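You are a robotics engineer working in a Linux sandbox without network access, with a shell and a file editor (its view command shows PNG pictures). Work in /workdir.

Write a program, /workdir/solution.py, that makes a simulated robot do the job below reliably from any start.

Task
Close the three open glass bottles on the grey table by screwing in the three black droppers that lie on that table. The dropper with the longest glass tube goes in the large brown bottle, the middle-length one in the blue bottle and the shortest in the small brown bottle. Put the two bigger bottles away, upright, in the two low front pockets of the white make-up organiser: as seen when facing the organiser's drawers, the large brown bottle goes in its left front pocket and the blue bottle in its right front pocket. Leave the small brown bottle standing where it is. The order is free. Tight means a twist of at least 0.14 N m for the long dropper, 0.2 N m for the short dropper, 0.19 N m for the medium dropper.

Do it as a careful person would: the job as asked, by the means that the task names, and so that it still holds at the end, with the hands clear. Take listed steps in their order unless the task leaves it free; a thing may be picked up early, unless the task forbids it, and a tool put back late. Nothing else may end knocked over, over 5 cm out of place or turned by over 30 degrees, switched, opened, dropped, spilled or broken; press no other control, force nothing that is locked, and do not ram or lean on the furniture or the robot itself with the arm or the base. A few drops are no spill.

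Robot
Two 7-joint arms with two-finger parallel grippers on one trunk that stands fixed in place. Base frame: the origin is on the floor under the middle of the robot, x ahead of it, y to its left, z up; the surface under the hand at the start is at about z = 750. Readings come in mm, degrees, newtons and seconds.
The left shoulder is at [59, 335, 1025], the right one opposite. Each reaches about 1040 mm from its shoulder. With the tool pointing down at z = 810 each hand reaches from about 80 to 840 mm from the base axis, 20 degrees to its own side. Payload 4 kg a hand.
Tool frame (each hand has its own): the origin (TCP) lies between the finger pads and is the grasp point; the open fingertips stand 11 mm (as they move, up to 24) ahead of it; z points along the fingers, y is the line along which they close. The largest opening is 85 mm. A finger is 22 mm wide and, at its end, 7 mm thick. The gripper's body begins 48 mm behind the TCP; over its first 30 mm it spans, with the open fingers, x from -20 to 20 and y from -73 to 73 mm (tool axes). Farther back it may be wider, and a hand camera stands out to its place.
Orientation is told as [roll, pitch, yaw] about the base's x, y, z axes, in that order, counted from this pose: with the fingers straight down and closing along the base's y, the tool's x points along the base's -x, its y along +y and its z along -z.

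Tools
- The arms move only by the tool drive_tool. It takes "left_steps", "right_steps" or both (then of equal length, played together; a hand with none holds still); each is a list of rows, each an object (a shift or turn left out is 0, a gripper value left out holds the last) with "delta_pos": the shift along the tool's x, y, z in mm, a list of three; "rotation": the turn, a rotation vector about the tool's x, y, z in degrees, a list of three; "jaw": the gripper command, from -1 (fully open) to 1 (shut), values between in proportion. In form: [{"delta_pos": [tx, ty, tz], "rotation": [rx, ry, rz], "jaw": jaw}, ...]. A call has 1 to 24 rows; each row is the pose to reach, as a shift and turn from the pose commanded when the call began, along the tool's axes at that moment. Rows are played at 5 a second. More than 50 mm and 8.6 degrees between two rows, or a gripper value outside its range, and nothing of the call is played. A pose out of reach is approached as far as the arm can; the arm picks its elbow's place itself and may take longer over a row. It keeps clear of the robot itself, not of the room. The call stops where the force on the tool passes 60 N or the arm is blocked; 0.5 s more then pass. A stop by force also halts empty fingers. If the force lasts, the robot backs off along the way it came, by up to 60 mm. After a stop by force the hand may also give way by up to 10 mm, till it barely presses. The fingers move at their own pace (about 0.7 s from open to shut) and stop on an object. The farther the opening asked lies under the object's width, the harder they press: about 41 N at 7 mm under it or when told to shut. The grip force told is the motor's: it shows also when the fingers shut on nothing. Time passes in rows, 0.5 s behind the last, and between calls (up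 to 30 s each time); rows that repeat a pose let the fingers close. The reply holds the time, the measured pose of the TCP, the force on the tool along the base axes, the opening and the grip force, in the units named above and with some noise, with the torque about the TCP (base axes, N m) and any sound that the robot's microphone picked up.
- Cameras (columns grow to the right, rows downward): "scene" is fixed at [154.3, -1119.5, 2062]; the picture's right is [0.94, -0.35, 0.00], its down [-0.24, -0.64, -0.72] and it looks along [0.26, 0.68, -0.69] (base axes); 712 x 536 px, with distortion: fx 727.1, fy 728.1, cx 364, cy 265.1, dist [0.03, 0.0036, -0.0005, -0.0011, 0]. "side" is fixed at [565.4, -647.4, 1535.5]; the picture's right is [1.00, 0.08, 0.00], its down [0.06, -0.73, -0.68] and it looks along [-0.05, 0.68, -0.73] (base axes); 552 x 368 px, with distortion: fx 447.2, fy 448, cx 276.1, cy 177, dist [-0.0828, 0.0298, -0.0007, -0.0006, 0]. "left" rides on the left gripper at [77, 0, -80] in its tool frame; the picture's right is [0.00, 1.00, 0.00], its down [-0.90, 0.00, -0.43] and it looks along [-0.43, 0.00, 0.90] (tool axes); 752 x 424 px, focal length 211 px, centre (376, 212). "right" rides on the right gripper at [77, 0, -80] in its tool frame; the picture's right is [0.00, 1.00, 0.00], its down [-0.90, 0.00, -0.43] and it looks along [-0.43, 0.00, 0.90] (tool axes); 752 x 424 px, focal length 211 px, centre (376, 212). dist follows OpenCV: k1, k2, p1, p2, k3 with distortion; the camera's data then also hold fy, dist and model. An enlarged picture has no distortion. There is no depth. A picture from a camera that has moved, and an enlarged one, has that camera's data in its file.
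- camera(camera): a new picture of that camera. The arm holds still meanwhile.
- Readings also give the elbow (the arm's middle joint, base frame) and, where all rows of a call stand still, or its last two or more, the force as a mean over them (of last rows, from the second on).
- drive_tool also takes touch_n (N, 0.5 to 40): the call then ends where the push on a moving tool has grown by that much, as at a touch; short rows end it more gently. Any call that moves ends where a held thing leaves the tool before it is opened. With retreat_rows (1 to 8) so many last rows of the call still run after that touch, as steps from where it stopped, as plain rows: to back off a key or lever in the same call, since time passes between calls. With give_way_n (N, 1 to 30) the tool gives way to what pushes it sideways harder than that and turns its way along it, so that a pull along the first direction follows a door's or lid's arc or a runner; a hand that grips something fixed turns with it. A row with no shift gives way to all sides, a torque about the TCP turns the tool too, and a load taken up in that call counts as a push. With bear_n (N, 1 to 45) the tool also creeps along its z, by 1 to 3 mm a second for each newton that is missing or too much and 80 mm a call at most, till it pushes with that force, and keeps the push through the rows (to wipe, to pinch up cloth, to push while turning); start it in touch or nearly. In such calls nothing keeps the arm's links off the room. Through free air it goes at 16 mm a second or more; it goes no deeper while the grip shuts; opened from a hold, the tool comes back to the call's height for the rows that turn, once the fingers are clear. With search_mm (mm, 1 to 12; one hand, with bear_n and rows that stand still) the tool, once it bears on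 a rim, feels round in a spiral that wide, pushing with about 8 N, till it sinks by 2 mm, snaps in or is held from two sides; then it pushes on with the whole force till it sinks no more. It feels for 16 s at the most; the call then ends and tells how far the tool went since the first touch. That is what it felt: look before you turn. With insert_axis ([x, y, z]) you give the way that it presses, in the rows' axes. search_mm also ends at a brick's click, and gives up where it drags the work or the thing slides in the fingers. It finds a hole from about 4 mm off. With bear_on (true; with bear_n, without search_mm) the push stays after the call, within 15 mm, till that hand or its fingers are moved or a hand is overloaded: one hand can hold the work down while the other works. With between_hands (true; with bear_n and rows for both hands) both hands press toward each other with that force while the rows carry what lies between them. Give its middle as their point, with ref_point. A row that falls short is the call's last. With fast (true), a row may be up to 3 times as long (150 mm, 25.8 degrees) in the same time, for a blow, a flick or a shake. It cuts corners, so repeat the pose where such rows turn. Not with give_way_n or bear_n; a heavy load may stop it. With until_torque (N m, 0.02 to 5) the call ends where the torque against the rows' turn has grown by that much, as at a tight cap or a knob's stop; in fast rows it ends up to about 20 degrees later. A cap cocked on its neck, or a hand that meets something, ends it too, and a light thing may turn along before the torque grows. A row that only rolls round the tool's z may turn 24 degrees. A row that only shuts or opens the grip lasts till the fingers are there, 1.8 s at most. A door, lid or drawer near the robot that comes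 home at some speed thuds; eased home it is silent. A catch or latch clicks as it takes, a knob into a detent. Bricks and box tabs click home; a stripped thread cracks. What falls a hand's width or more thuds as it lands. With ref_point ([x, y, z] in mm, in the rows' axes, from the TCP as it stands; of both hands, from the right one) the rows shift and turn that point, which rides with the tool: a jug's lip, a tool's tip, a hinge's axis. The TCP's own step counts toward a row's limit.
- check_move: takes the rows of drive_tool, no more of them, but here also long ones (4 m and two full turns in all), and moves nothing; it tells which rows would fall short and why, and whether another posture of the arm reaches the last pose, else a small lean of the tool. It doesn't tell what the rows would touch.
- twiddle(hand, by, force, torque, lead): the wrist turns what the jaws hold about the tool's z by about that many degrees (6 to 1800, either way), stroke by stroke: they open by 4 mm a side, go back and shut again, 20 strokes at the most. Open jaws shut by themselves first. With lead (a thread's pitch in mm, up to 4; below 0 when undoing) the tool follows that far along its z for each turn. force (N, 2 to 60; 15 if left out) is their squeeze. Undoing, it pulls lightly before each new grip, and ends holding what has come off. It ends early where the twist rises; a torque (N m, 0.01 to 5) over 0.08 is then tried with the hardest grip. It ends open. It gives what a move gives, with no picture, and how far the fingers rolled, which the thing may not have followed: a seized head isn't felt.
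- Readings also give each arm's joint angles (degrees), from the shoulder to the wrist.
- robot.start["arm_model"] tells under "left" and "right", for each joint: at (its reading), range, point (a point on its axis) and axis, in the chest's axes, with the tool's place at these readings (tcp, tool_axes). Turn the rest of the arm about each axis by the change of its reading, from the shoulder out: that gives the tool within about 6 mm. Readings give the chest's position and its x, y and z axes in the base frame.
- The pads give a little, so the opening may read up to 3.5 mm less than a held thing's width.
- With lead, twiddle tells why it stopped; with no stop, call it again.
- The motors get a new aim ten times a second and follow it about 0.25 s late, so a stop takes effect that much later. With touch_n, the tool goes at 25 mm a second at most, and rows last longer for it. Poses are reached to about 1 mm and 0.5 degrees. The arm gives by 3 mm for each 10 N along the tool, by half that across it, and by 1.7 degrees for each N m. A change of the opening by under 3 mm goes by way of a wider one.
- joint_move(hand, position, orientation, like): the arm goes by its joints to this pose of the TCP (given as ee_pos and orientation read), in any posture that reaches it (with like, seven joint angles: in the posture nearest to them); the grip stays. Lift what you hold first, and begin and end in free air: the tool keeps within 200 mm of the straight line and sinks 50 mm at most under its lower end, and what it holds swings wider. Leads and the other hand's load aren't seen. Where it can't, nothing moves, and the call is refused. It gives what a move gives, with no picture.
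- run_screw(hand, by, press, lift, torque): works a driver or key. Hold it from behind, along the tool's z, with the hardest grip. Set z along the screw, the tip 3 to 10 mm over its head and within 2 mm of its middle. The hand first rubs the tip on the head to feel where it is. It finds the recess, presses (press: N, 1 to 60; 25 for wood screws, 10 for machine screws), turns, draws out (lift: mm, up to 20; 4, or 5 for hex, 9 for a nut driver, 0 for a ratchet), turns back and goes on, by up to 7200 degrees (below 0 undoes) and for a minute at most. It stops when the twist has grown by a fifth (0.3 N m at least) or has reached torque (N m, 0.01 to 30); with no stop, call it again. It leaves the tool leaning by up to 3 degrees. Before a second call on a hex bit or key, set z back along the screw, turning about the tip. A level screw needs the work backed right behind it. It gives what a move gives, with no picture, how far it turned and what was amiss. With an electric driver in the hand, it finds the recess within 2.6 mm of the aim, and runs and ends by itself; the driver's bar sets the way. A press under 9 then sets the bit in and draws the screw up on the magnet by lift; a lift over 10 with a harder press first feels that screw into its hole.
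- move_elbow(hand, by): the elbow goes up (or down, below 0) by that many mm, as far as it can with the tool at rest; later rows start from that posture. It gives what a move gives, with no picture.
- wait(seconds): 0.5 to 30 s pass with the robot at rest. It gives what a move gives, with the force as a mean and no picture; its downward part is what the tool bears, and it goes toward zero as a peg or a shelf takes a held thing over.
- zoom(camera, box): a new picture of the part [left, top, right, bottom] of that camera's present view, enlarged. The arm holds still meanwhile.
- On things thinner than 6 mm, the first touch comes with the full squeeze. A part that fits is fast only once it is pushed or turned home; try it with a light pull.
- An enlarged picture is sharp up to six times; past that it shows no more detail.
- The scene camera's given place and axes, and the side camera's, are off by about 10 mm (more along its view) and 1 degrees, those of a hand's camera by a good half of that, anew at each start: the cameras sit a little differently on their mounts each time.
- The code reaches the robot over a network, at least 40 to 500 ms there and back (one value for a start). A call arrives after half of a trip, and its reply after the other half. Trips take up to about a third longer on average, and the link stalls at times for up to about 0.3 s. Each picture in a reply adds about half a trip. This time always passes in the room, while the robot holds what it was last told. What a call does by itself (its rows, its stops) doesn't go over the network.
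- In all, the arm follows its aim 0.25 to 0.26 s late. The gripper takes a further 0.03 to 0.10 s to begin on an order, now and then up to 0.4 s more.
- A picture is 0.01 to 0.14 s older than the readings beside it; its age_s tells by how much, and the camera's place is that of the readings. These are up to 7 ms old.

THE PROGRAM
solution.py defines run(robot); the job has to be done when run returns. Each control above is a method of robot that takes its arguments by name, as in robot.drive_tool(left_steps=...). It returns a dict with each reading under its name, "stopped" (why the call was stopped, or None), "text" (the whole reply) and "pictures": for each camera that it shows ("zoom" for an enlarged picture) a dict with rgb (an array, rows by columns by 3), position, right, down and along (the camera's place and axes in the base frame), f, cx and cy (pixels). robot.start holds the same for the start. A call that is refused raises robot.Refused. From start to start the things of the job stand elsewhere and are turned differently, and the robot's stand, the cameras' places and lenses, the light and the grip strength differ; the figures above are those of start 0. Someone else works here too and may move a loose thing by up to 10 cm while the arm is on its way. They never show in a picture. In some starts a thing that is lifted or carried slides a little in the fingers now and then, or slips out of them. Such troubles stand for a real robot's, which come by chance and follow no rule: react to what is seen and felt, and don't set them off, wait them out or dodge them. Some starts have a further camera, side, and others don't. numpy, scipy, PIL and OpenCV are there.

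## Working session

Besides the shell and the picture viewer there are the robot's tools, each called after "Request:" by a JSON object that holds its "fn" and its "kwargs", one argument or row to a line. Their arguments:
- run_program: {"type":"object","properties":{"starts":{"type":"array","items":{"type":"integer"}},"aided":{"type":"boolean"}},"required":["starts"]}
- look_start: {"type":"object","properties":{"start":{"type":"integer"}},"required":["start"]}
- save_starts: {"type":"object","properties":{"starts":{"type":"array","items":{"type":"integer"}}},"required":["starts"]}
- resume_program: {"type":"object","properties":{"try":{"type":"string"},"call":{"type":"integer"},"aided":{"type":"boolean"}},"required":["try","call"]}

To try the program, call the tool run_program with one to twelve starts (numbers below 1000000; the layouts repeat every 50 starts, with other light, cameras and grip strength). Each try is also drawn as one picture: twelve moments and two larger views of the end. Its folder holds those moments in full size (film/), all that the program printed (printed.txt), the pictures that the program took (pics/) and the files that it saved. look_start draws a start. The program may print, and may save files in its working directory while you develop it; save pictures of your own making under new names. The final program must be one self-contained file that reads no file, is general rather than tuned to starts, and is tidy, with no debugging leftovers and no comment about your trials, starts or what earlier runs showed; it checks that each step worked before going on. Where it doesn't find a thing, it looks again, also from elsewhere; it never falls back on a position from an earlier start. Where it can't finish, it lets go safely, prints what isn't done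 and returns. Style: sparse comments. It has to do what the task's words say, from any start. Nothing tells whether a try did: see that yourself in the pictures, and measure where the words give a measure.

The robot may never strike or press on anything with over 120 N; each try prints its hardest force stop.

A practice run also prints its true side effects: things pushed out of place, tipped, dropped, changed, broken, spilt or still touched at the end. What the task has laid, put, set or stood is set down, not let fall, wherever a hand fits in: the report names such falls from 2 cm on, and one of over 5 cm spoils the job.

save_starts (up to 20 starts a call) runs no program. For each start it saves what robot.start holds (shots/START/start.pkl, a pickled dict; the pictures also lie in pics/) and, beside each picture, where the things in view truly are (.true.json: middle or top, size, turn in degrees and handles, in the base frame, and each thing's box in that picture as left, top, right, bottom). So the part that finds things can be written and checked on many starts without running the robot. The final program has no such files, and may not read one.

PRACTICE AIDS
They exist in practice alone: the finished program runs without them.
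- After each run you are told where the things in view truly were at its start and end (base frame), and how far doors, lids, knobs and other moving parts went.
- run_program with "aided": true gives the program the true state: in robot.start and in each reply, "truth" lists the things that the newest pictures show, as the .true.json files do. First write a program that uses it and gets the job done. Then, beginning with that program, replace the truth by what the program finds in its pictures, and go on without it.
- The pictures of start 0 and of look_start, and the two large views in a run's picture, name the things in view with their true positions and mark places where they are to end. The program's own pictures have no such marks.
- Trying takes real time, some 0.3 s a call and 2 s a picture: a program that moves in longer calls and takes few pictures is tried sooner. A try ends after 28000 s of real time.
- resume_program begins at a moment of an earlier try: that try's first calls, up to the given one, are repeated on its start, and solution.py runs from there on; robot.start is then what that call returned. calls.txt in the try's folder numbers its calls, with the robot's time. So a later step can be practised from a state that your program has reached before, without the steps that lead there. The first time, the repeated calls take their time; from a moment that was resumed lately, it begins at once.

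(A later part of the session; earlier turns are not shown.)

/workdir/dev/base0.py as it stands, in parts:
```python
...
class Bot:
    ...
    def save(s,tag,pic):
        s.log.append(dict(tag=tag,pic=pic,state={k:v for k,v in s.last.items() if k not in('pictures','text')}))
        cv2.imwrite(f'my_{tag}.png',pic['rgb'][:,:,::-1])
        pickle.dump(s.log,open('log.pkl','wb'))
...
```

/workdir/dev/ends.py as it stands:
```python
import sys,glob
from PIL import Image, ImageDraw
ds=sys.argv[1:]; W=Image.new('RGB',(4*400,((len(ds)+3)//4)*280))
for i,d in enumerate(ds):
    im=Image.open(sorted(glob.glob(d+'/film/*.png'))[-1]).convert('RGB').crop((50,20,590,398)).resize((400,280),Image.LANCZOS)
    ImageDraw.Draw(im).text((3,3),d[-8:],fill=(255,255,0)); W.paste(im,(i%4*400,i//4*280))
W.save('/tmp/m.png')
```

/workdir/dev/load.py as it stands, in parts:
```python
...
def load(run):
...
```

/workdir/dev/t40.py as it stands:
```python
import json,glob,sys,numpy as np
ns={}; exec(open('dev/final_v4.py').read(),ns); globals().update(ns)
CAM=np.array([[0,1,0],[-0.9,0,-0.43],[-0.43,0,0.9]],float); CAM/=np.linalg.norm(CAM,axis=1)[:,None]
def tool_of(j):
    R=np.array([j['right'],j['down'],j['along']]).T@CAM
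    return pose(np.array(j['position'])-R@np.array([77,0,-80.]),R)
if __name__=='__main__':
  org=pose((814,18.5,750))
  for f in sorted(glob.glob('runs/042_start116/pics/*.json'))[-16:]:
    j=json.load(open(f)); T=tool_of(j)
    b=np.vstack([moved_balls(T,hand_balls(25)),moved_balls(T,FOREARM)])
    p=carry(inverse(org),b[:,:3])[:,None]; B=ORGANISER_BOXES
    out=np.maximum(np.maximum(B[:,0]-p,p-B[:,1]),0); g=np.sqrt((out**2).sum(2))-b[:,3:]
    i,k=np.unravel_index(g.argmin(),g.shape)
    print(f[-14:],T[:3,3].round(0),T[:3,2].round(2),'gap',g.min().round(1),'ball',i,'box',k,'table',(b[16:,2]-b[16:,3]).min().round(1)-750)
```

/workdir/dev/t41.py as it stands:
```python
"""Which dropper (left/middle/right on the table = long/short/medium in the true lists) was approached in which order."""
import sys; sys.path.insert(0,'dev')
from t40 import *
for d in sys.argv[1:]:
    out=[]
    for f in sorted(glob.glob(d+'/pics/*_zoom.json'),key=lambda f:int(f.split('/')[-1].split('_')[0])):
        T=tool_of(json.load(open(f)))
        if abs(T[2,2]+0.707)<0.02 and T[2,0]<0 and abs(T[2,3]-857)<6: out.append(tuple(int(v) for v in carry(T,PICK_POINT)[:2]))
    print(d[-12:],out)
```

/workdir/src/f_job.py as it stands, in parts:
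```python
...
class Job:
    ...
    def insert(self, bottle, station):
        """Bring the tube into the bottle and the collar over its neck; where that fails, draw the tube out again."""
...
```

View /tmp/m.png

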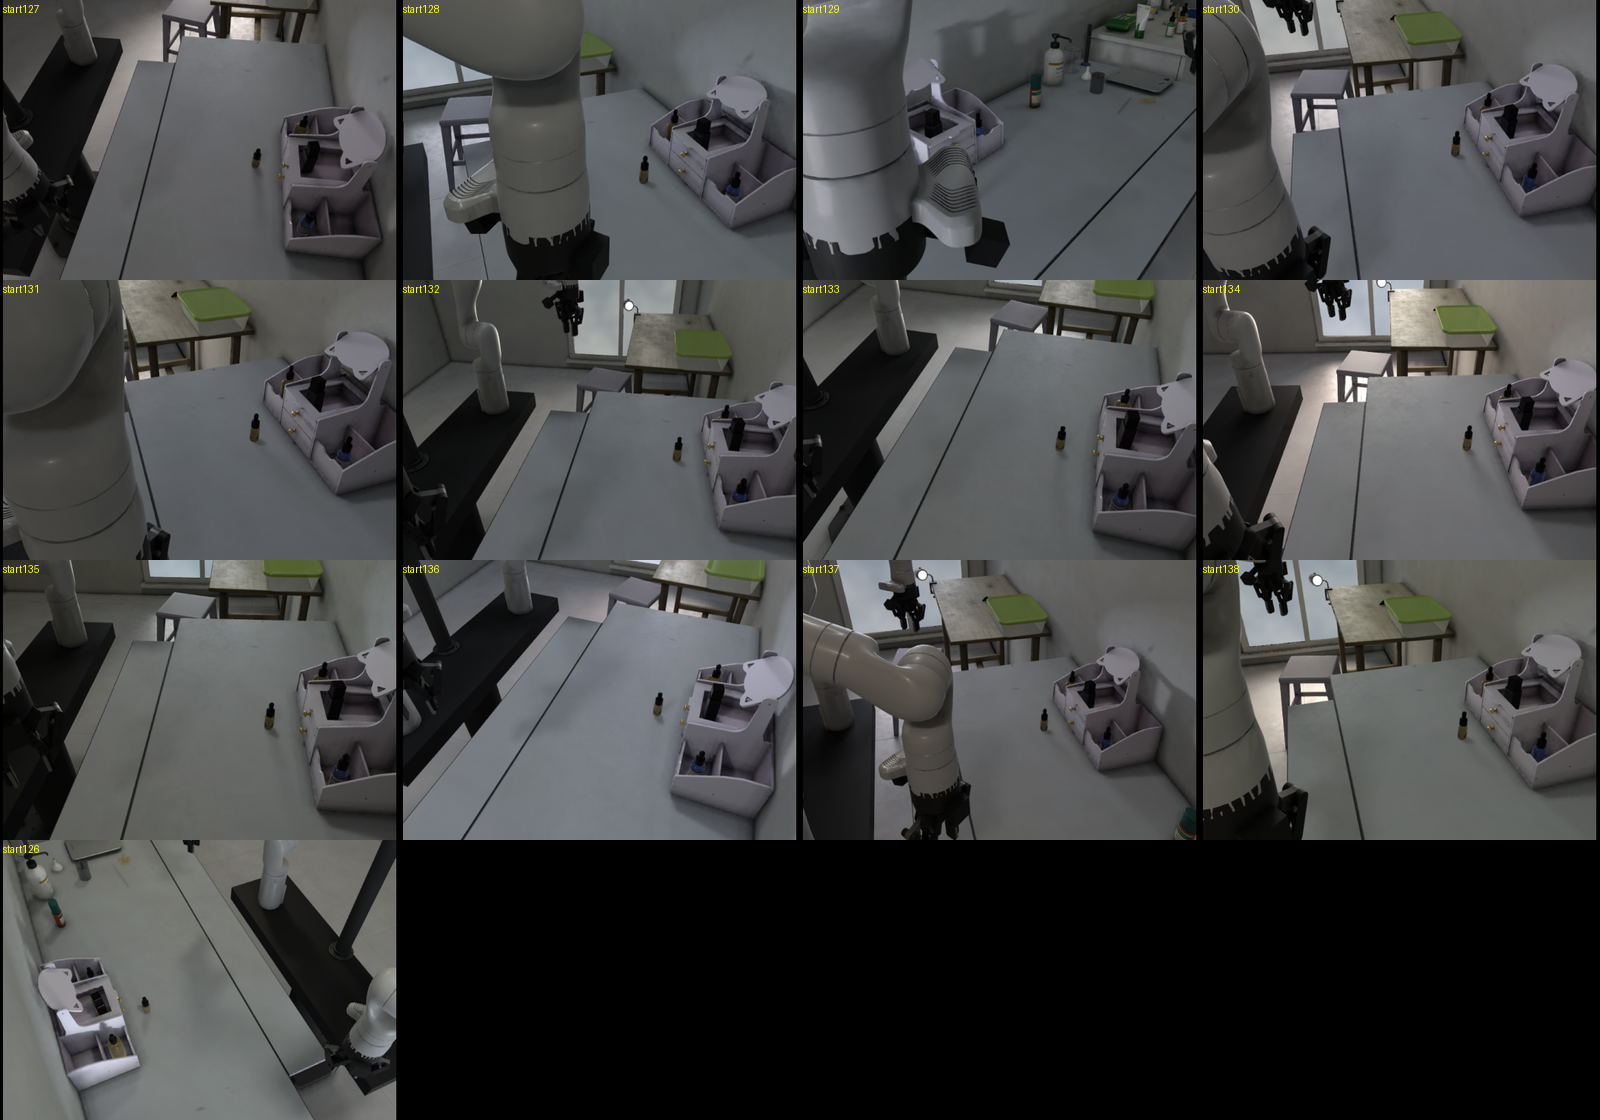

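Request:
{"fn": "run_program", "kwargs": {
  "starts": [139,140,141,143,144,145,146,147,148,149,206,242]
}}

```text
start 139: the program ran to its end; ended at 849 s after 483 calls; force stops 0; side effects: none; picture: runs/050_start139/film.png
truly, at the start (base frame, mm): large dropper bottle middle [706.0, 122.0, 805.0], turned 141.0 degrees; lavender bottle middle [676.0, -156.0, 789.0], turned -99.0 degrees; slim dropper bottle middle [701.0, -25.0, 779.0], turned -96.0 degrees; long dropper middle [546.0, 210.0, 758.0], turned -90.0 degrees; medium dropper middle [530.0, -130.0, 760.0], turned -90.0 degrees; short dropper middle [584.0, 65.0, 761.0], turned 165.0 degrees
truly, at the end (base frame, mm): large dropper bottle middle [862.0, 82.0, 812.0], turned 142.0 degrees; lavender bottle middle [860.0, -191.0, 796.0], turned -99.0 degrees; slim dropper bottle middle [701.0, -25.0, 779.0], turned -96.0 degrees; organiser right front pocket top [859.0, -189.0, 757.0], turned -90.0 degrees; glass stirring rod middle [615.0, -650.0, 753.0], turned -82.0 degrees
truly, parts that move: organiser lid turns from 0 (shut) to 67 (open) degrees: -0 at the start, -0 to -0 on the way, -0 at the end; organiser top drawer slides from 0 (shut) to 140 (open) mm: 0 at the start, 0 to 0 on the way, 0 at the end; swivel mirror turns from 0 (shut) to 180 (open) degrees: 124.1 at the start, 124.1 to 124.2 on the way, 124.2 at the end; organiser bottom drawer slides from 0 (shut) to 140 (open) mm: 0 at the start, 0 to 0 on the way, 0 at the end
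The large brown bottle is closed with the long dropper, to a twist of 0.24 N m.
The blue bottle is closed with the medium dropper, to a twist of 0.33 N m.
The small brown bottle is closed with the short dropper, to a twist of 0.31 N m.
Done: all three bottles are closed and in their places.

start 140: the program ran to its end; ended at 1016 s after 652 calls; force stops 0; side effects: none; picture: runs/050_start140/film.png
truly, at the start (base frame, mm): large dropper bottle middle [785.0, 62.0, 805.0], turned 93.0 degrees; lavender bottle middle [761.0, -161.0, 789.0], turned -160.0 degrees; slim dropper bottle middle [787.0, -24.0, 779.0], turned 125.0 degrees; organiser left front pocket top [909.0, 76.0, 757.0], turned -90.0 degrees; organiser right front pocket top [909.0, -193.0, 757.0], turned -90.0 degrees; medium dropper middle [580.0, -130.0, 760.0], turned -90.0 degrees; long dropper middle [596.0, 210.0, 758.0], turned -90.0 degrees; short dropper middle [634.0, 65.0, 761.0], turned 165.0 degrees; perfume cap middle [914.0, -42.0, 909.0], turned -82.0 degrees
truly, at the end (base frame, mm): large dropper bottle middle [908.0, 79.0, 812.0], turned 94.0 degrees; lavender bottle middle [907.0, -196.0, 796.0], turned -160.0 degrees; slim dropper bottle middle [786.0, -23.0, 779.0], turned 116.0 degrees; organiser left front pocket top [909.0, 76.0, 757.0], turned -90.0 degrees; organiser right front pocket top [909.0, -192.0, 757.0], turned -90.0 degrees
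truly, parts that move: organiser lid turns from 0 (shut) to 67 (open) degrees: -0 at the start, -0 to -0 on the way, -0 at the end; organiser top drawer slides from 0 (shut) to 140 (open) mm: 0 at the start, 0 to 0 on the way, 0 at the end; swivel mirror turns from 0 (shut) to 180 (open) degrees: 124.1 at the start, 124.1 to 124.2 on the way, 124.2 at the end; organiser bottom drawer slides from 0 (shut) to 140 (open) mm: 0 at the start, 0 to 0 on the way, 0 at the end
The large brown bottle is closed with the long dropper, to a twist of 0.29 N m.
The blue bottle is closed with the medium dropper, to a twist of 0.30 N m.
The small brown bottle is closed with the short dropper, to a twist of 0.33 N m.
Done: all three bottles are closed and in their places.

start 141: the program ran to its end; ended at 1069 s after 591 calls; force stops 0; side effects: none; picture: runs/050_start141/film.png
truly, at the start (base frame, mm): large dropper bottle middle [737.0, 61.0, 805.0], turned 49.0 degrees; lavender bottle middle [697.0, -163.0, 789.0], turned 24.0 degrees; slim dropper bottle middle [726.0, -58.0, 779.0], turned -20.0 degrees; organiser left front pocket top [859.0, 35.0, 757.0], turned -90.0 degrees; organiser right front pocket top [859.0, -234.0, 757.0], turned -90.0 degrees; medium dropper middle [529.0, -180.0, 760.0], turned -90.0 degrees; long dropper middle [546.0, 160.0, 758.0], turned -90.0 degrees; short dropper middle [584.0, 15.0, 761.0], turned 165.0 degrees
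truly, at the end (base frame, mm): large dropper bottle middle [860.0, 39.0, 812.0], turned 47.0 degrees; lavender bottle middle [861.0, -234.0, 796.0], turned 23.0 degrees; slim dropper bottle middle [726.0, -58.0, 779.0], turned -24.0 degrees; organiser left front pocket top [859.0, 35.0, 757.0], turned -90.0 degrees; organiser right front pocket top [859.0, -234.0, 757.0], turned -90.0 degrees
truly, parts that move: organiser lid turns from 0 (shut) to 67 (open) degrees: -0 at the start, -0 to -0 on the way, -0 at the end; organiser top drawer slides from 0 (shut) to 140 (open) mm: 0 at the start, 0 to 0 on the way, 0 at the end; swivel mirror turns from 0 (shut) to 180 (open) degrees: 124.1 at the start, 124.1 to 124.2 on the way, 124.2 at the end; organiser bottom drawer slides from 0 (shut) to 140 (open) mm: 0 at the start, 0 to 0 on the way, 0 at the end; oil pump slides from 0 (shut) to 15 (open) mm: -0 at the start, -0 to -0 on the way, -0 at the end
The large brown bottle is closed with the long dropper, to a twist of 0.24 N m.
The blue bottle is closed with the medium dropper, to a twist of 0.30 N m.
The small brown bottle is closed with the short dropper, to a twist of 0.32 N m.
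Done: all three bottles are closed and in their places.

start 143: the program ran to its end; ended at 1034 s after 551 calls; force stops 0; side effects: none; picture: runs/050_start143/film.png
truly, at the start (base frame, mm): large dropper bottle middle [657.0, 145.0, 805.0], turned -13.0 degrees; lavender bottle middle [633.0, -93.0, 789.0], turned 144.0 degrees; slim dropper bottle middle [673.0, 26.0, 779.0], turned -178.0 degrees; organiser left front pocket top [809.0, 107.0, 757.0], turned -90.0 degrees; organiser right front pocket top [809.0, -162.0, 757.0], turned -90.0 degrees; long dropper middle [496.0, 210.0, 758.0], turned -90.0 degrees; medium dropper middle [480.0, -130.0, 760.0], turned -90.0 degrees; short dropper middle [534.0, 65.0, 761.0], turned 165.0 degrees
truly, at the end (base frame, mm): large dropper bottle middle [808.0, 110.0, 812.0], turned -13.0 degrees; lavender bottle middle [809.0, -164.0, 796.0], turned 144.0 degrees; slim dropper bottle middle [673.0, 26.0, 779.0], turned 176.0 degrees; organiser left front pocket top [809.0, 107.0, 757.0], turned -90.0 degrees; organiser right front pocket top [809.0, -162.0, 757.0], turned -90.0 degrees; glass stirring rod middle [565.0, -650.0, 753.0], turned -82.0 degrees
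truly, parts that move: organiser lid turns from 0 (shut) to 67 (open) degrees: -0 at the start, -0 to -0 on the way, -0 at the end; organiser top drawer slides from 0 (shut) to 140 (open) mm: 0 at the start, 0 to 0 on the way, 0 at the end; swivel mirror turns from 0 (shut) to 180 (open) degrees: 124.1 at the start, 124.1 to 132.8 on the way, 132.8 at the end; organiser bottom drawer slides from 0 (shut) to 140 (open) mm: 0 at the start, 0 to 0 on the way, 0 at the end; oil pump slides from 0 (shut) to 15 (open) mm: -0 at the start, -0 to -0 on the way, -0 at the end
The large brown bottle is closed with the long dropper, to a twist of 0.28 N m.
The blue bottle is closed with the medium dropper, to a twist of 0.31 N m.
The small brown bottle is closed with the short dropper, to a twist of 0.32 N m.
Done: all three bottles are closed and in their places.

start 144: the program ran to its end; ended at 891 s after 501 calls; force stops 0; side effects: none; picture: runs/050_start144/film.png
truly, at the start (base frame, mm): large dropper bottle middle [715.0, -20.0, 805.0], turned -47.0 degrees; lavender bottle middle [681.0, -292.0, 789.0], turned 51.0 degrees; slim dropper bottle middle [722.0, -147.0, 779.0], turned -90.0 degrees; organiser left front pocket top [859.0, -69.0, 757.0], turned -90.0 degrees; organiser right front pocket top [859.0, -338.0, 757.0], turned -90.0 degrees; long dropper middle [546.0, 110.0, 758.0], turned -90.0 degrees; short dropper middle [584.0, -35.0, 761.0], turned 165.0 degrees; medium dropper middle [529.0, -230.0, 760.0], turned -90.0 degrees
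truly, at the end (base frame, mm): large dropper bottle middle [858.0, -65.0, 812.0], turned -47.0 degrees; lavender bottle middle [859.0, -339.0, 796.0], turned 47.0 degrees; slim dropper bottle middle [722.0, -147.0, 779.0], turned -89.0 degrees; organiser left front pocket top [859.0, -69.0, 757.0], turned -90.0 degrees; organiser right front pocket top [859.0, -338.0, 757.0], turned -90.0 degrees
truly, parts that move: organiser lid turns from 0 (shut) to 67 (open) degrees: -0 at the start, -0 to -0 on the way, -0 at the end; organiser top drawer slides from 0 (shut) to 140 (open) mm: 0 at the start, 0 to 0 on the way, 0 at the end; swivel mirror turns from 0 (shut) to 180 (open) degrees: 124.1 at the start, 124.1 to 124.2 on the way, 124.2 at the end; organiser bottom drawer slides from 0 (shut) to 140 (open) mm: 0 at the start, 0 to 0 on the way, 0 at the end
The large brown bottle is closed with the long dropper, to a twist of 0.27 N m.
The blue bottle is closed with the medium dropper, to a twist of 0.30 N m.
The small brown bottle is closed with the short dropper, to a twist of 0.31 N m.
Done: all three bottles are closed and in their places.

start 145: the program ran to its end; ended at 1144 s after 642 calls; force stops 0; side effects: none; picture: runs/050_start145/film.png
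truly, at the start (base frame, mm): large dropper bottle middle [719.0, 131.0, 805.0], turned -120.0 degrees; lavender bottle middle [700.0, -56.0, 789.0], turned -85.0 degrees; slim dropper bottle middle [730.0, 49.0, 779.0], turned -151.0 degrees; organiser left front pocket top [859.0, 151.0, 757.0], turned -90.0 degrees; organiser right front pocket top [859.0, -118.0, 757.0], turned -90.0 degrees; medium dropper middle [529.0, -180.0, 760.0], turned -90.0 degrees; short dropper middle [584.0, 15.0, 761.0], turned 165.0 degrees; long dropper middle [546.0, 160.0, 758.0], turned -90.0 degrees; perfume cap middle [864.0, 33.0, 909.0], turned -82.0 degrees
truly, at the end (base frame, mm): large dropper bottle middle [859.0, 154.0, 812.0], turned -123.0 degrees; lavender bottle middle [861.0, -118.0, 796.0], turned -84.0 degrees; slim dropper bottle middle [731.0, 49.0, 779.0], turned -151.0 degrees; organiser left front pocket top [859.0, 151.0, 757.0], turned -90.0 degrees; organiser right front pocket top [859.0, -118.0, 757.0], turned -90.0 degrees
truly, parts that move: organiser lid turns from 0 (shut) to 67 (open) degrees: -0 at the start, -0 to -0 on the way, -0 at the end; organiser top drawer slides from 0 (shut) to 140 (open) mm: 0 at the start, 0 to 0 on the way, 0 at the end; swivel mirror turns from 0 (shut) to 180 (open) degrees: 124.1 at the start, 124.1 to 132.9 on the way, 132.9 at the end; organiser bottom drawer slides from 0 (shut) to 140 (open) mm: 0 at the start, 0 to 0 on the way, 0 at the end; oil pump slides from 0 (shut) to 15 (open) mm: -0 at the start, -0 to -0 on the way, -0 at the end
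The large brown bottle is closed with the long dropper, to a twist of 0.31 N m.
The blue bottle is closed with the medium dropper, to a twist of 0.31 N m.
Setback: the blue bottle slid in the fingers, and was set down on the way
The small brown bottle is closed with the short dropper, to a twist of 0.32 N m.
Done: all three bottles are closed and in their places.

start 146: the program ran to its end; ended at 1007 s after 615 calls; force stops 0; side effects: none; picture: runs/050_start146/film.png
truly, at the start (base frame, mm): large dropper bottle middle [772.0, 76.0, 805.0], turned -70.0 degrees; lavender bottle middle [721.0, -184.0, 789.0], turned 107.0 degrees; slim dropper bottle middle [776.0, -47.0, 779.0], turned -20.0 degrees; organiser left front pocket top [909.0, 45.0, 757.0], turned -90.0 degrees; organiser right front pocket top [909.0, -224.0, 757.0], turned -90.0 degrees; long dropper middle [596.0, 210.0, 758.0], turned -90.0 degrees; short dropper middle [634.0, 65.0, 761.0], turned 165.0 degrees; medium dropper middle [580.0, -130.0, 760.0], turned -90.0 degrees
truly, at the end (base frame, mm): large dropper bottle middle [909.0, 46.0, 812.0], turned -74.0 degrees; lavender bottle middle [910.0, -226.0, 796.0], turned 106.0 degrees; slim dropper bottle middle [777.0, -48.0, 779.0], turned -24.0 degrees; organiser left front pocket top [909.0, 45.0, 757.0], turned -90.0 degrees; organiser right front pocket top [909.0, -223.0, 757.0], turned -90.0 degrees
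truly, parts that move: organiser lid turns from 0 (shut) to 67 (open) degrees: -0 at the start, -0 to -0 on the way, -0 at the end; organiser top drawer slides from 0 (shut) to 140 (open) mm: 0 at the start, 0 to 0 on the way, 0 at the end; swivel mirror turns from 0 (shut) to 180 (open) degrees: 124.1 at the start, 124.1 to 124.2 on the way, 124.2 at the end; organiser bottom drawer slides from 0 (shut) to 140 (open) mm: 0 at the start, 0 to 0 on the way, 0 at the end; oil pump slides from 0 (shut) to 15 (open) mm: -0 at the start, -0 to -0 on the way, -0 at the end
The large brown bottle is closed with the long dropper, to a twist of 0.25 N m.
The blue bottle is closed with the medium dropper, to a twist of 0.32 N m.
The small brown bottle is closed with the short dropper, to a twist of 0.31 N m.
Done: all three bottles are closed and in their places.

start 147: the program ran to its end; ended at 1092 s after 564 calls; force stops 0; side effects: none; picture: runs/050_start147/film.png
truly, at the start (base frame, mm): large dropper bottle middle [739.0, 51.0, 805.0], turned -160.0 degrees; lavender bottle middle [702.0, -165.0, 789.0], turned 45.0 degrees; slim dropper bottle middle [747.0, -53.0, 779.0], turned -82.0 degrees; organiser right front pocket top [859.0, -246.0, 757.0], turned -90.0 degrees; long dropper middle [546.0, 160.0, 758.0], turned -90.0 degrees; medium dropper middle [530.0, -180.0, 760.0], turned -90.0 degrees; short dropper middle [584.0, 15.0, 761.0], turned 165.0 degrees
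truly, at the end (base frame, mm): large dropper bottle middle [858.0, 27.0, 812.0], turned -159.0 degrees; lavender bottle middle [859.0, -246.0, 796.0], turned 43.0 degrees; slim dropper bottle middle [747.0, -52.0, 779.0], turned -81.0 degrees; organiser right front pocket top [859.0, -246.0, 757.0], turned -90.0 degrees
truly, parts that move: organiser lid turns from 0 (shut) to 67 (open) degrees: -0 at the start, -0 to -0 on the way, -0 at the end; organiser top drawer slides from 0 (shut) to 140 (open) mm: 0 at the start, 0 to 0 on the way, 0 at the end; swivel mirror turns from 0 (shut) to 180 (open) degrees: 124.1 at the start, 124.1 to 124.2 on the way, 124.2 at the end; organiser bottom drawer slides from 0 (shut) to 140 (open) mm: 0 at the start, 0 to 0 on the way, 0 at the end; oil pump slides from 0 (shut) to 15 (open) mm: -0 at the start, -0 to -0 on the way, -0 at the end
The large brown bottle is closed with the long dropper, to a twist of 0.28 N m.
The blue bottle is closed with the medium dropper, to a twist of 0.30 N m.
The small brown bottle is closed with the short dropper, to a twist of 0.31 N m.
Done: all three bottles are closed and in their places.

start 148: the program ran to its end; ended at 1053 s after 531 calls; force stops 0; side effects: none; picture: runs/050_start148/film.png
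truly, at the start (base frame, mm): large dropper bottle middle [732.0, 48.0, 805.0], turned 39.0 degrees; lavender bottle middle [687.0, -163.0, 789.0], turned 54.0 degrees; slim dropper bottle middle [726.0, -21.0, 779.0], turned -20.0 degrees; long dropper middle [546.0, 160.0, 758.0], turned -90.0 degrees; medium dropper middle [529.0, -180.0, 760.0], turned -90.0 degrees; short dropper middle [584.0, 15.0, 761.0], turned 165.0 degrees
truly, at the end (base frame, mm): large dropper bottle middle [860.0, 74.0, 812.0], turned 39.0 degrees; lavender bottle middle [861.0, -201.0, 796.0], turned 52.0 degrees; slim dropper bottle middle [727.0, -22.0, 779.0], turned -24.0 degrees; organiser right front pocket top [859.0, -198.0, 757.0], turned -90.0 degrees
truly, parts that move: organiser lid turns from 0 (shut) to 67 (open) degrees: -0 at the start, -0 to -0 on the way, -0 at the end; organiser top drawer slides from 0 (shut) to 140 (open) mm: 0 at the start, 0 to 0 on the way, 0 at the end; swivel mirror turns from 0 (shut) to 180 (open) degrees: 124.1 at the start, 124.1 to 124.2 on the way, 124.2 at the end; organiser bottom drawer slides from 0 (shut) to 140 (open) mm: 0 at the start, 0 to 0 on the way, 0 at the end; oil pump slides from 0 (shut) to 15 (open) mm: -0 at the start, -0 to -0 on the way, -0 at the end
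The large brown bottle is closed with the long dropper, to a twist of 0.25 N m.
The blue bottle is closed with the medium dropper, to a twist of 0.30 N m.
The small brown bottle is closed with the short dropper, to a twist of 0.31 N m.
Done: all three bottles are closed and in their places.

start 149: the program ran to its end; ended at 1008 s after 603 calls; force stops 0; side effects: none; picture: runs/050_start149/film.png
truly, at the start (base frame, mm): large dropper bottle middle [672.0, -32.0, 805.0], turned -70.0 degrees; lavender bottle middle [620.0, -272.0, 789.0], turned -70.0 degrees; slim dropper bottle middle [676.0, -155.0, 779.0], turned -20.0 degrees; organiser left front pocket top [809.0, -62.0, 757.0], turned -90.0 degrees; organiser right front pocket top [809.0, -331.0, 757.0], turned -90.0 degrees; medium dropper middle [480.0, -230.0, 760.0], turned -90.0 degrees; perfume cap middle [814.0, -180.0, 909.0], turned -82.0 degrees
truly, at the end (base frame, mm): large dropper bottle middle [809.0, -58.0, 812.0], turned -70.0 degrees; lavender bottle middle [808.0, -332.0, 796.0], turned -73.0 degrees; slim dropper bottle middle [678.0, -156.0, 779.0], turned -25.0 degrees; organiser left front pocket top [809.0, -62.0, 757.0], turned -90.0 degrees; organiser right front pocket top [809.0, -331.0, 757.0], turned -90.0 degrees
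truly, parts that move: organiser lid turns from 0 (shut) to 67 (open) degrees: -0 at the start, -0 to -0 on the way, -0 at the end; swivel mirror turns from 0 (shut) to 180 (open) degrees: 124.1 at the start, 124.1 to 124.2 on the way, 124.2 at the end; organiser top drawer slides from 0 (shut) to 140 (open) mm: 0 at the start, 0 to 0 on the way, 0 at the end; organiser bottom drawer slides from 0 (shut) to 140 (open) mm: 0 at the start, 0 to 0 on the way, 0 at the end; oil pump slides from 0 (shut) to 15 (open) mm: -0 at the start, -0 to -0 on the way, -0 at the end
The large brown bottle is closed with the long dropper, to a twist of 0.27 N m.
The blue bottle is closed with the medium dropper, to a twist of 0.29 N m.
The small brown bottle is closed with the short dropper, to a twist of 0.34 N m.
Done: all three bottles are closed and in their places.

start 206: the program ran to its end; ended at 874 s after 492 calls; force stops 0; side effects: none; picture: runs/050_start206/film.png
truly, at the start (base frame, mm): large dropper bottle middle [731.0, 102.0, 805.0], turned 55.0 degrees; lavender bottle middle [690.0, -163.0, 789.0], turned 25.0 degrees; slim dropper bottle middle [711.0, -54.0, 779.0], turned -33.0 degrees; organiser left front pocket top [859.0, 54.0, 757.0], turned -90.0 degrees; organiser right front pocket top [859.0, -215.0, 757.0], turned -90.0 degrees; medium dropper middle [530.0, -130.0, 760.0], turned -90.0 degrees; long dropper middle [546.0, 210.0, 758.0], turned -90.0 degrees; short dropper middle [584.0, 65.0, 761.0], turned 165.0 degrees
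truly, at the end (base frame, mm): large dropper bottle middle [860.0, 56.0, 812.0], turned 54.0 degrees; lavender bottle middle [861.0, -215.0, 796.0], turned 25.0 degrees; slim dropper bottle middle [711.0, -55.0, 779.0], turned -34.0 degrees; organiser left front pocket top [859.0, 54.0, 757.0], turned -90.0 degrees; organiser right front pocket top [859.0, -215.0, 757.0], turned -90.0 degrees; glass stirring rod middle [615.0, -650.0, 753.0], turned -82.0 degrees
truly, parts that move: organiser lid turns from 0 (shut) to 67 (open) degrees: -0 at the start, -0 to -0 on the way, -0 at the end; organiser top drawer slides from 0 (shut) to 140 (open) mm: 0 at the start, 0 to 0 on the way, 0 at the end; swivel mirror turns from 0 (shut) to 180 (open) degrees: 124.1 at the start, 124.1 to 124.2 on the way, 124.2 at the end; organiser bottom drawer slides from 0 (shut) to 140 (open) mm: 0 at the start, 0 to 0 on the way, 0 at the end
The large brown bottle is closed with the long dropper, to a twist of 0.28 N m.
The blue bottle is closed with the medium dropper, to a twist of 0.33 N m.
The small brown bottle is closed with the short dropper, to a twist of 0.30 N m.
Done: all three bottles are closed and in their places.

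start 242: the program ran to its end; ended at 974 s after 547 calls; force stops 0; side effects: none; picture: runs/050_start242/film.png
truly, at the start (base frame, mm): large dropper bottle middle [647.0, 102.0, 805.0], turned 98.0 degrees; lavender bottle middle [612.0, -151.0, 789.0], turned 160.0 degrees; slim dropper bottle middle [643.0, -29.0, 779.0], turned 7.0 degrees; organiser left front pocket top [794.0, 53.0, 757.0], turned -90.0 degrees; organiser right front pocket top [794.0, -216.0, 757.0], turned -90.0 degrees; medium dropper middle [530.0, -230.0, 760.0], turned -90.0 degrees; long dropper middle [546.0, 110.0, 758.0], turned -90.0 degrees; short dropper middle [584.0, -35.0, 761.0], turned 165.0 degrees; perfume cap middle [799.0, -65.0, 909.0], turned -82.0 degrees; perfume bottle middle [799.0, -65.0, 861.0], turned -82.0 degrees
truly, at the end (base frame, mm): large dropper bottle middle [793.0, 56.0, 812.0], turned 99.0 degrees; lavender bottle middle [794.0, -217.0, 796.0], turned 158.0 degrees; slim dropper bottle middle [643.0, -28.0, 779.0], turned 5.0 degrees; organiser right front pocket top [794.0, -216.0, 757.0], turned -90.0 degrees
truly, parts that move: organiser lid turns from 0 (shut) to 67 (open) degrees: -0 at the start, -0 to -0 on the way, -0 at the end; organiser top drawer slides from 0 (shut) to 140 (open) mm: 0 at the start, 0 to 0 on the way, 0 at the end; swivel mirror turns from 0 (shut) to 180 (open) degrees: 124.1 at the start, 124.1 to 124.2 on the way, 124.2 at the end; organiser bottom drawer slides from 0 (shut) to 140 (open) mm: 0 at the start, 0 to 0 on the way, 0 at the end
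The large brown bottle is closed with the long dropper, to a twist of 0.26 N m.
The blue bottle is closed with the medium dropper, to a twist of 0.31 N m.
The small brown bottle is closed with the short dropper, to a twist of 0.32 N m.
Done: all three bottles are closed and in their places.
```

```bash
cd /workdir; python dev/t41.py runs/050_start*; python - <<'E'
import sys,glob; sys.path.insert(0,'dev')
from t40 import *
from PIL import Image, ImageDraw
rows=[]
for run in ('050_start143','050_start145'):
    d='runs/'+run
    fs=sorted(glob.glob(d+'/film/*.png'))
    calls=[l.split() for l in open(d+'/calls.txt')]
    shots=[float(c[1]) for c in calls if c[3] in('zoom','camera')]
    js=sorted([f for f in glob.glob(d+'/pics/*.json') if not f.split('/')[-1].startswith('000')],key=lambda f:int(f.split('/')[-1].split('_')[0]))
    print(run,[f.split('_')[-1][:-4] for f in fs],len(shots),len(js))
    X=809 if '143' in run else 859
    print('  after placing:',[(t,tool_of(json.load(open(f)))[:3,3].round().tolist()) for t,f in zip(shots,js) if tool_of(json.load(open(f)))[0,3]>X-75 and tool_of(json.load(open(f)))[2,3]>870])
    rows.append([Image.open(f).convert('RGB') for f in fs])
W=Image.new('RGB',(1280,400)); W.paste(rows[0][-1],(0,0)); W.paste(rows[1][-1],(640,0)); W.save('/tmp/m.png')
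E
```

```text
050_start139 [(522, 209), (521, -130), (584, 65)]
050_start140 [(569, 209), (570, -129), (635, 65)]
050_start141 [(520, 160), (521, -181), (586, 13)]
050_start143 [(471, 209), (470, -131), (535, 63)]
050_start144 [(529, 110), (518, -231), (583, -38)]
050_start145 [(521, 160), (518, -182), (581, 13)]
050_start146 [(570, 209), (568, -132), (632, 62)]
050_start147 [(519, 160), (519, -182), (582, 11)]
050_start148 [(522, 159), (518, -181), (583, 12)]
050_start149 [(471, 109), (466, -231), (531, -37)]
050_start206 [(521, 209), (521, -130), (585, 65)]
050_start242 [(521, 109), (519, -232), (475, -15)]
050_start143 ['0s', '56s', '87s', '132s', '182s', '258s', '321s', '444s', '557s', '777s', '912s', '1034s'] 96 96
  after placing: [(436.3, [752.0, 127.0, 925.0]), (706.6, [750.0, -170.0, 892.0])]
050_start145 ['0s', '54s', '92s', '141s', '206s', '290s', '361s', '497s', '691s', '905s', '1005s', '1144s'] 108 108
  after placing: [(509.9, [801.0, 172.0, 923.0]), (883.7, [802.0, -124.0, 892.0])]
```

View /tmp/m.png

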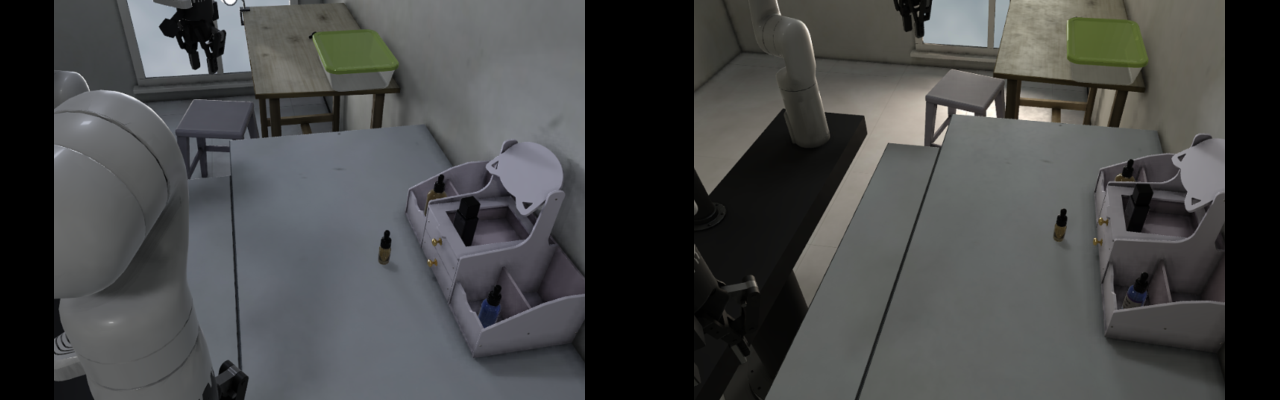

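```bash
cd /workdir; python - <<'E'
import glob,numpy as np,cv2
for run,box in (('050_start143',(484,150,530,215)),('050_start145',(530,145,578,215)),('042_start116',(505,145,560,205))):
    fs=sorted(glob.glob(f'runs/{run}/film/*.png')); x0,y0,x1,y1=box
    g=[cv2.GaussianBlur(cv2.imread(f,0).astype(np.float32),(0,0),2.0)[y0:y1,x0:x1] for f in fs]; g=[(a-a.mean())/a.std() for a in g]
    ref=np.median(g[1:6],0); d=g[-1]-ref
    print(run,[(f.split('_')[-1][:-4],round(float(((a-ref)*d).sum()/(d*d).sum()),2)) for f,a in zip(fs,g)][5:])
E
```

```text
050_start143 [('258s', -0.0), ('321s', 0.0), ('444s', 0.04), ('557s', 0.18), ('777s', 0.56), ('912s', 0.74), ('1034s', 1.0)]
050_start145 [('290s', -0.0), ('361s', 0.0), ('497s', 0.04), ('691s', 0.27), ('905s', 0.61), ('1005s', 0.77), ('1144s', 1.0)]
042_start116 [('384s', -0.0), ('479s', -0.01), ('662s', -0.01), ('910s', 0.0), ('1125s', 0.25), ('1317s', 0.66), ('1463s', 1.0)]
```

```bash
cd /workdir; python dev/ends.py $(ls -d runs/050_start* | grep -v "143\|145") ; python - <<'E'
import glob
from PIL import Image, ImageDraw
W=Image.open('/tmp/m.png'); f=sorted(glob.glob('runs/049_start129/pics/*_left.png')+glob.glob('runs/049_start129/pics/*_right.png'),key=lambda f:int(f.split('/')[-1].split('_')[0]))[-1]
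im=Image.open(f).convert('RGB').crop((200,20,560,240)).resize((458,280),Image.LANCZOS); ImageDraw.Draw(im).text((3,3),'start129 hand camera',fill=(255,255,0)); W.paste(im,(800,560)); W.save('/tmp/m.png')
E
cmp solution.py dev/final_v5.py && cmp solution.py runs/050_start242/solution.py && echo same; grep -nE "open\(|log\(|truth|pickle|imwrite|imread|\.save|TODO|debug|trial" solution.py; sed -n 1,22p solution.py; python -m pyflakes solution.py 2>&1 | head -3
```

```text
same
650:        return np.clip(-np.log(share + 0.12) / 1.5, 0, 1)
653:        return np.log(self.grey + 12)
656:        tint = np.log(self.rgb + 12) @ np.array(weights, np.float32)
"""Close three dropper bottles and put the two bigger ones away in the organiser.

Everything is found with the hand cameras. One hand holds a bottle while the other puts its dropper in
and screws it tight. Lengths are in mm, angles in degrees; poses and frames are 4 x 4 matrices.
"""
import collections
import itertools

import cv2
import numpy as np
from scipy import ndimage
from scipy.optimize import least_squares
from scipy.spatial.transform import Rotation

HANDS = ("left", "right")
OTHER = {"left": "right", "right": "left"}
SIDE = {"left": 1.0, "right": -1.0}
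UP = np.array([0.0, 0.0, 1.0])
TOOL_DOWN = np.diag([-1.0, 1.0, -1.0])


class Trouble(Exception):
python3.13: No module named pyflakes
```

View /tmp/m.png

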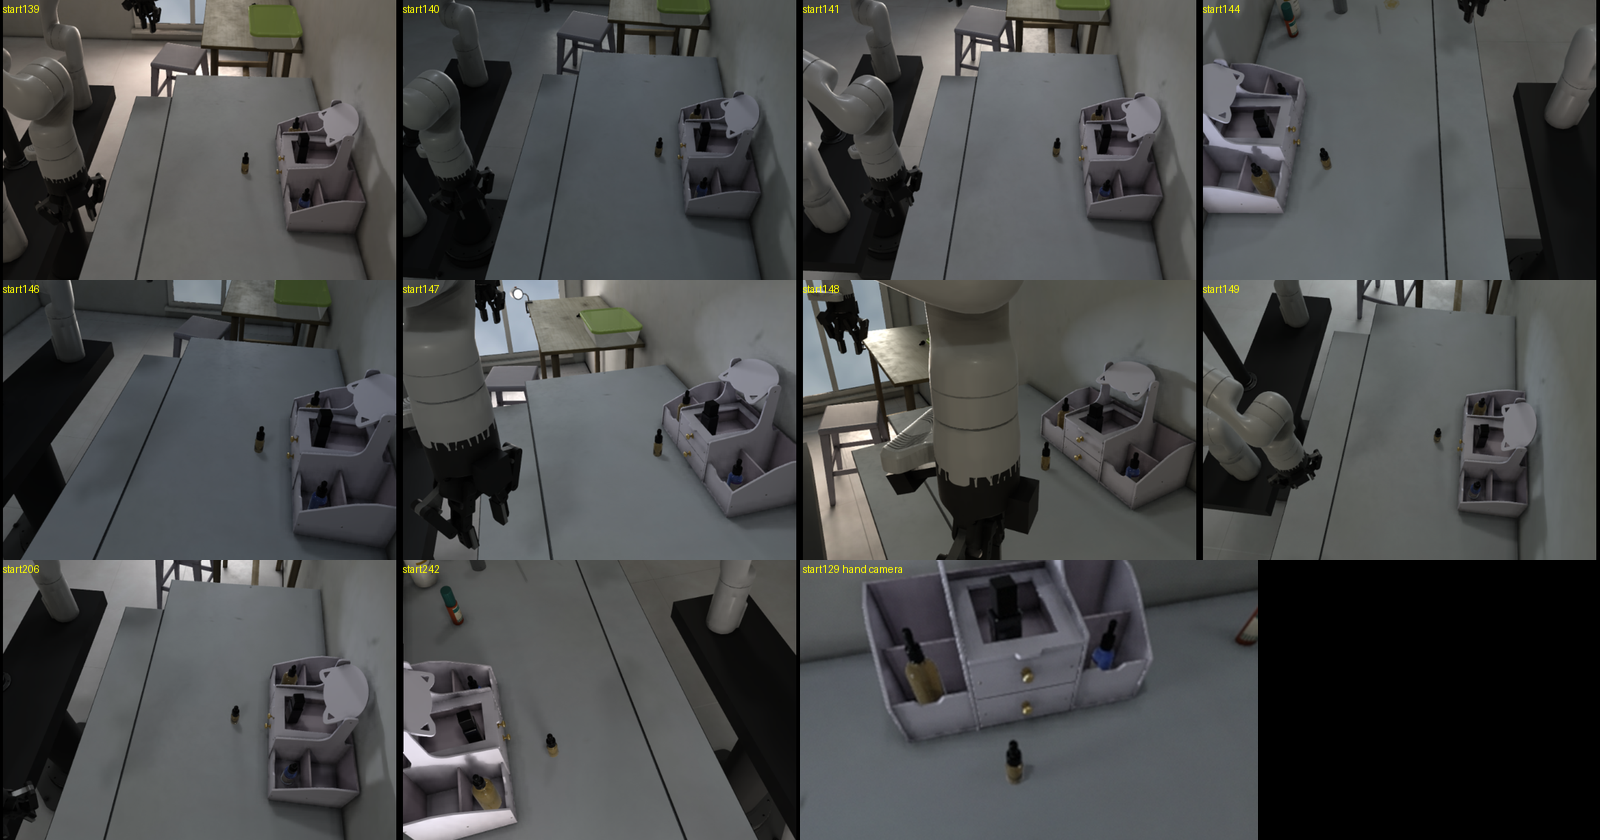

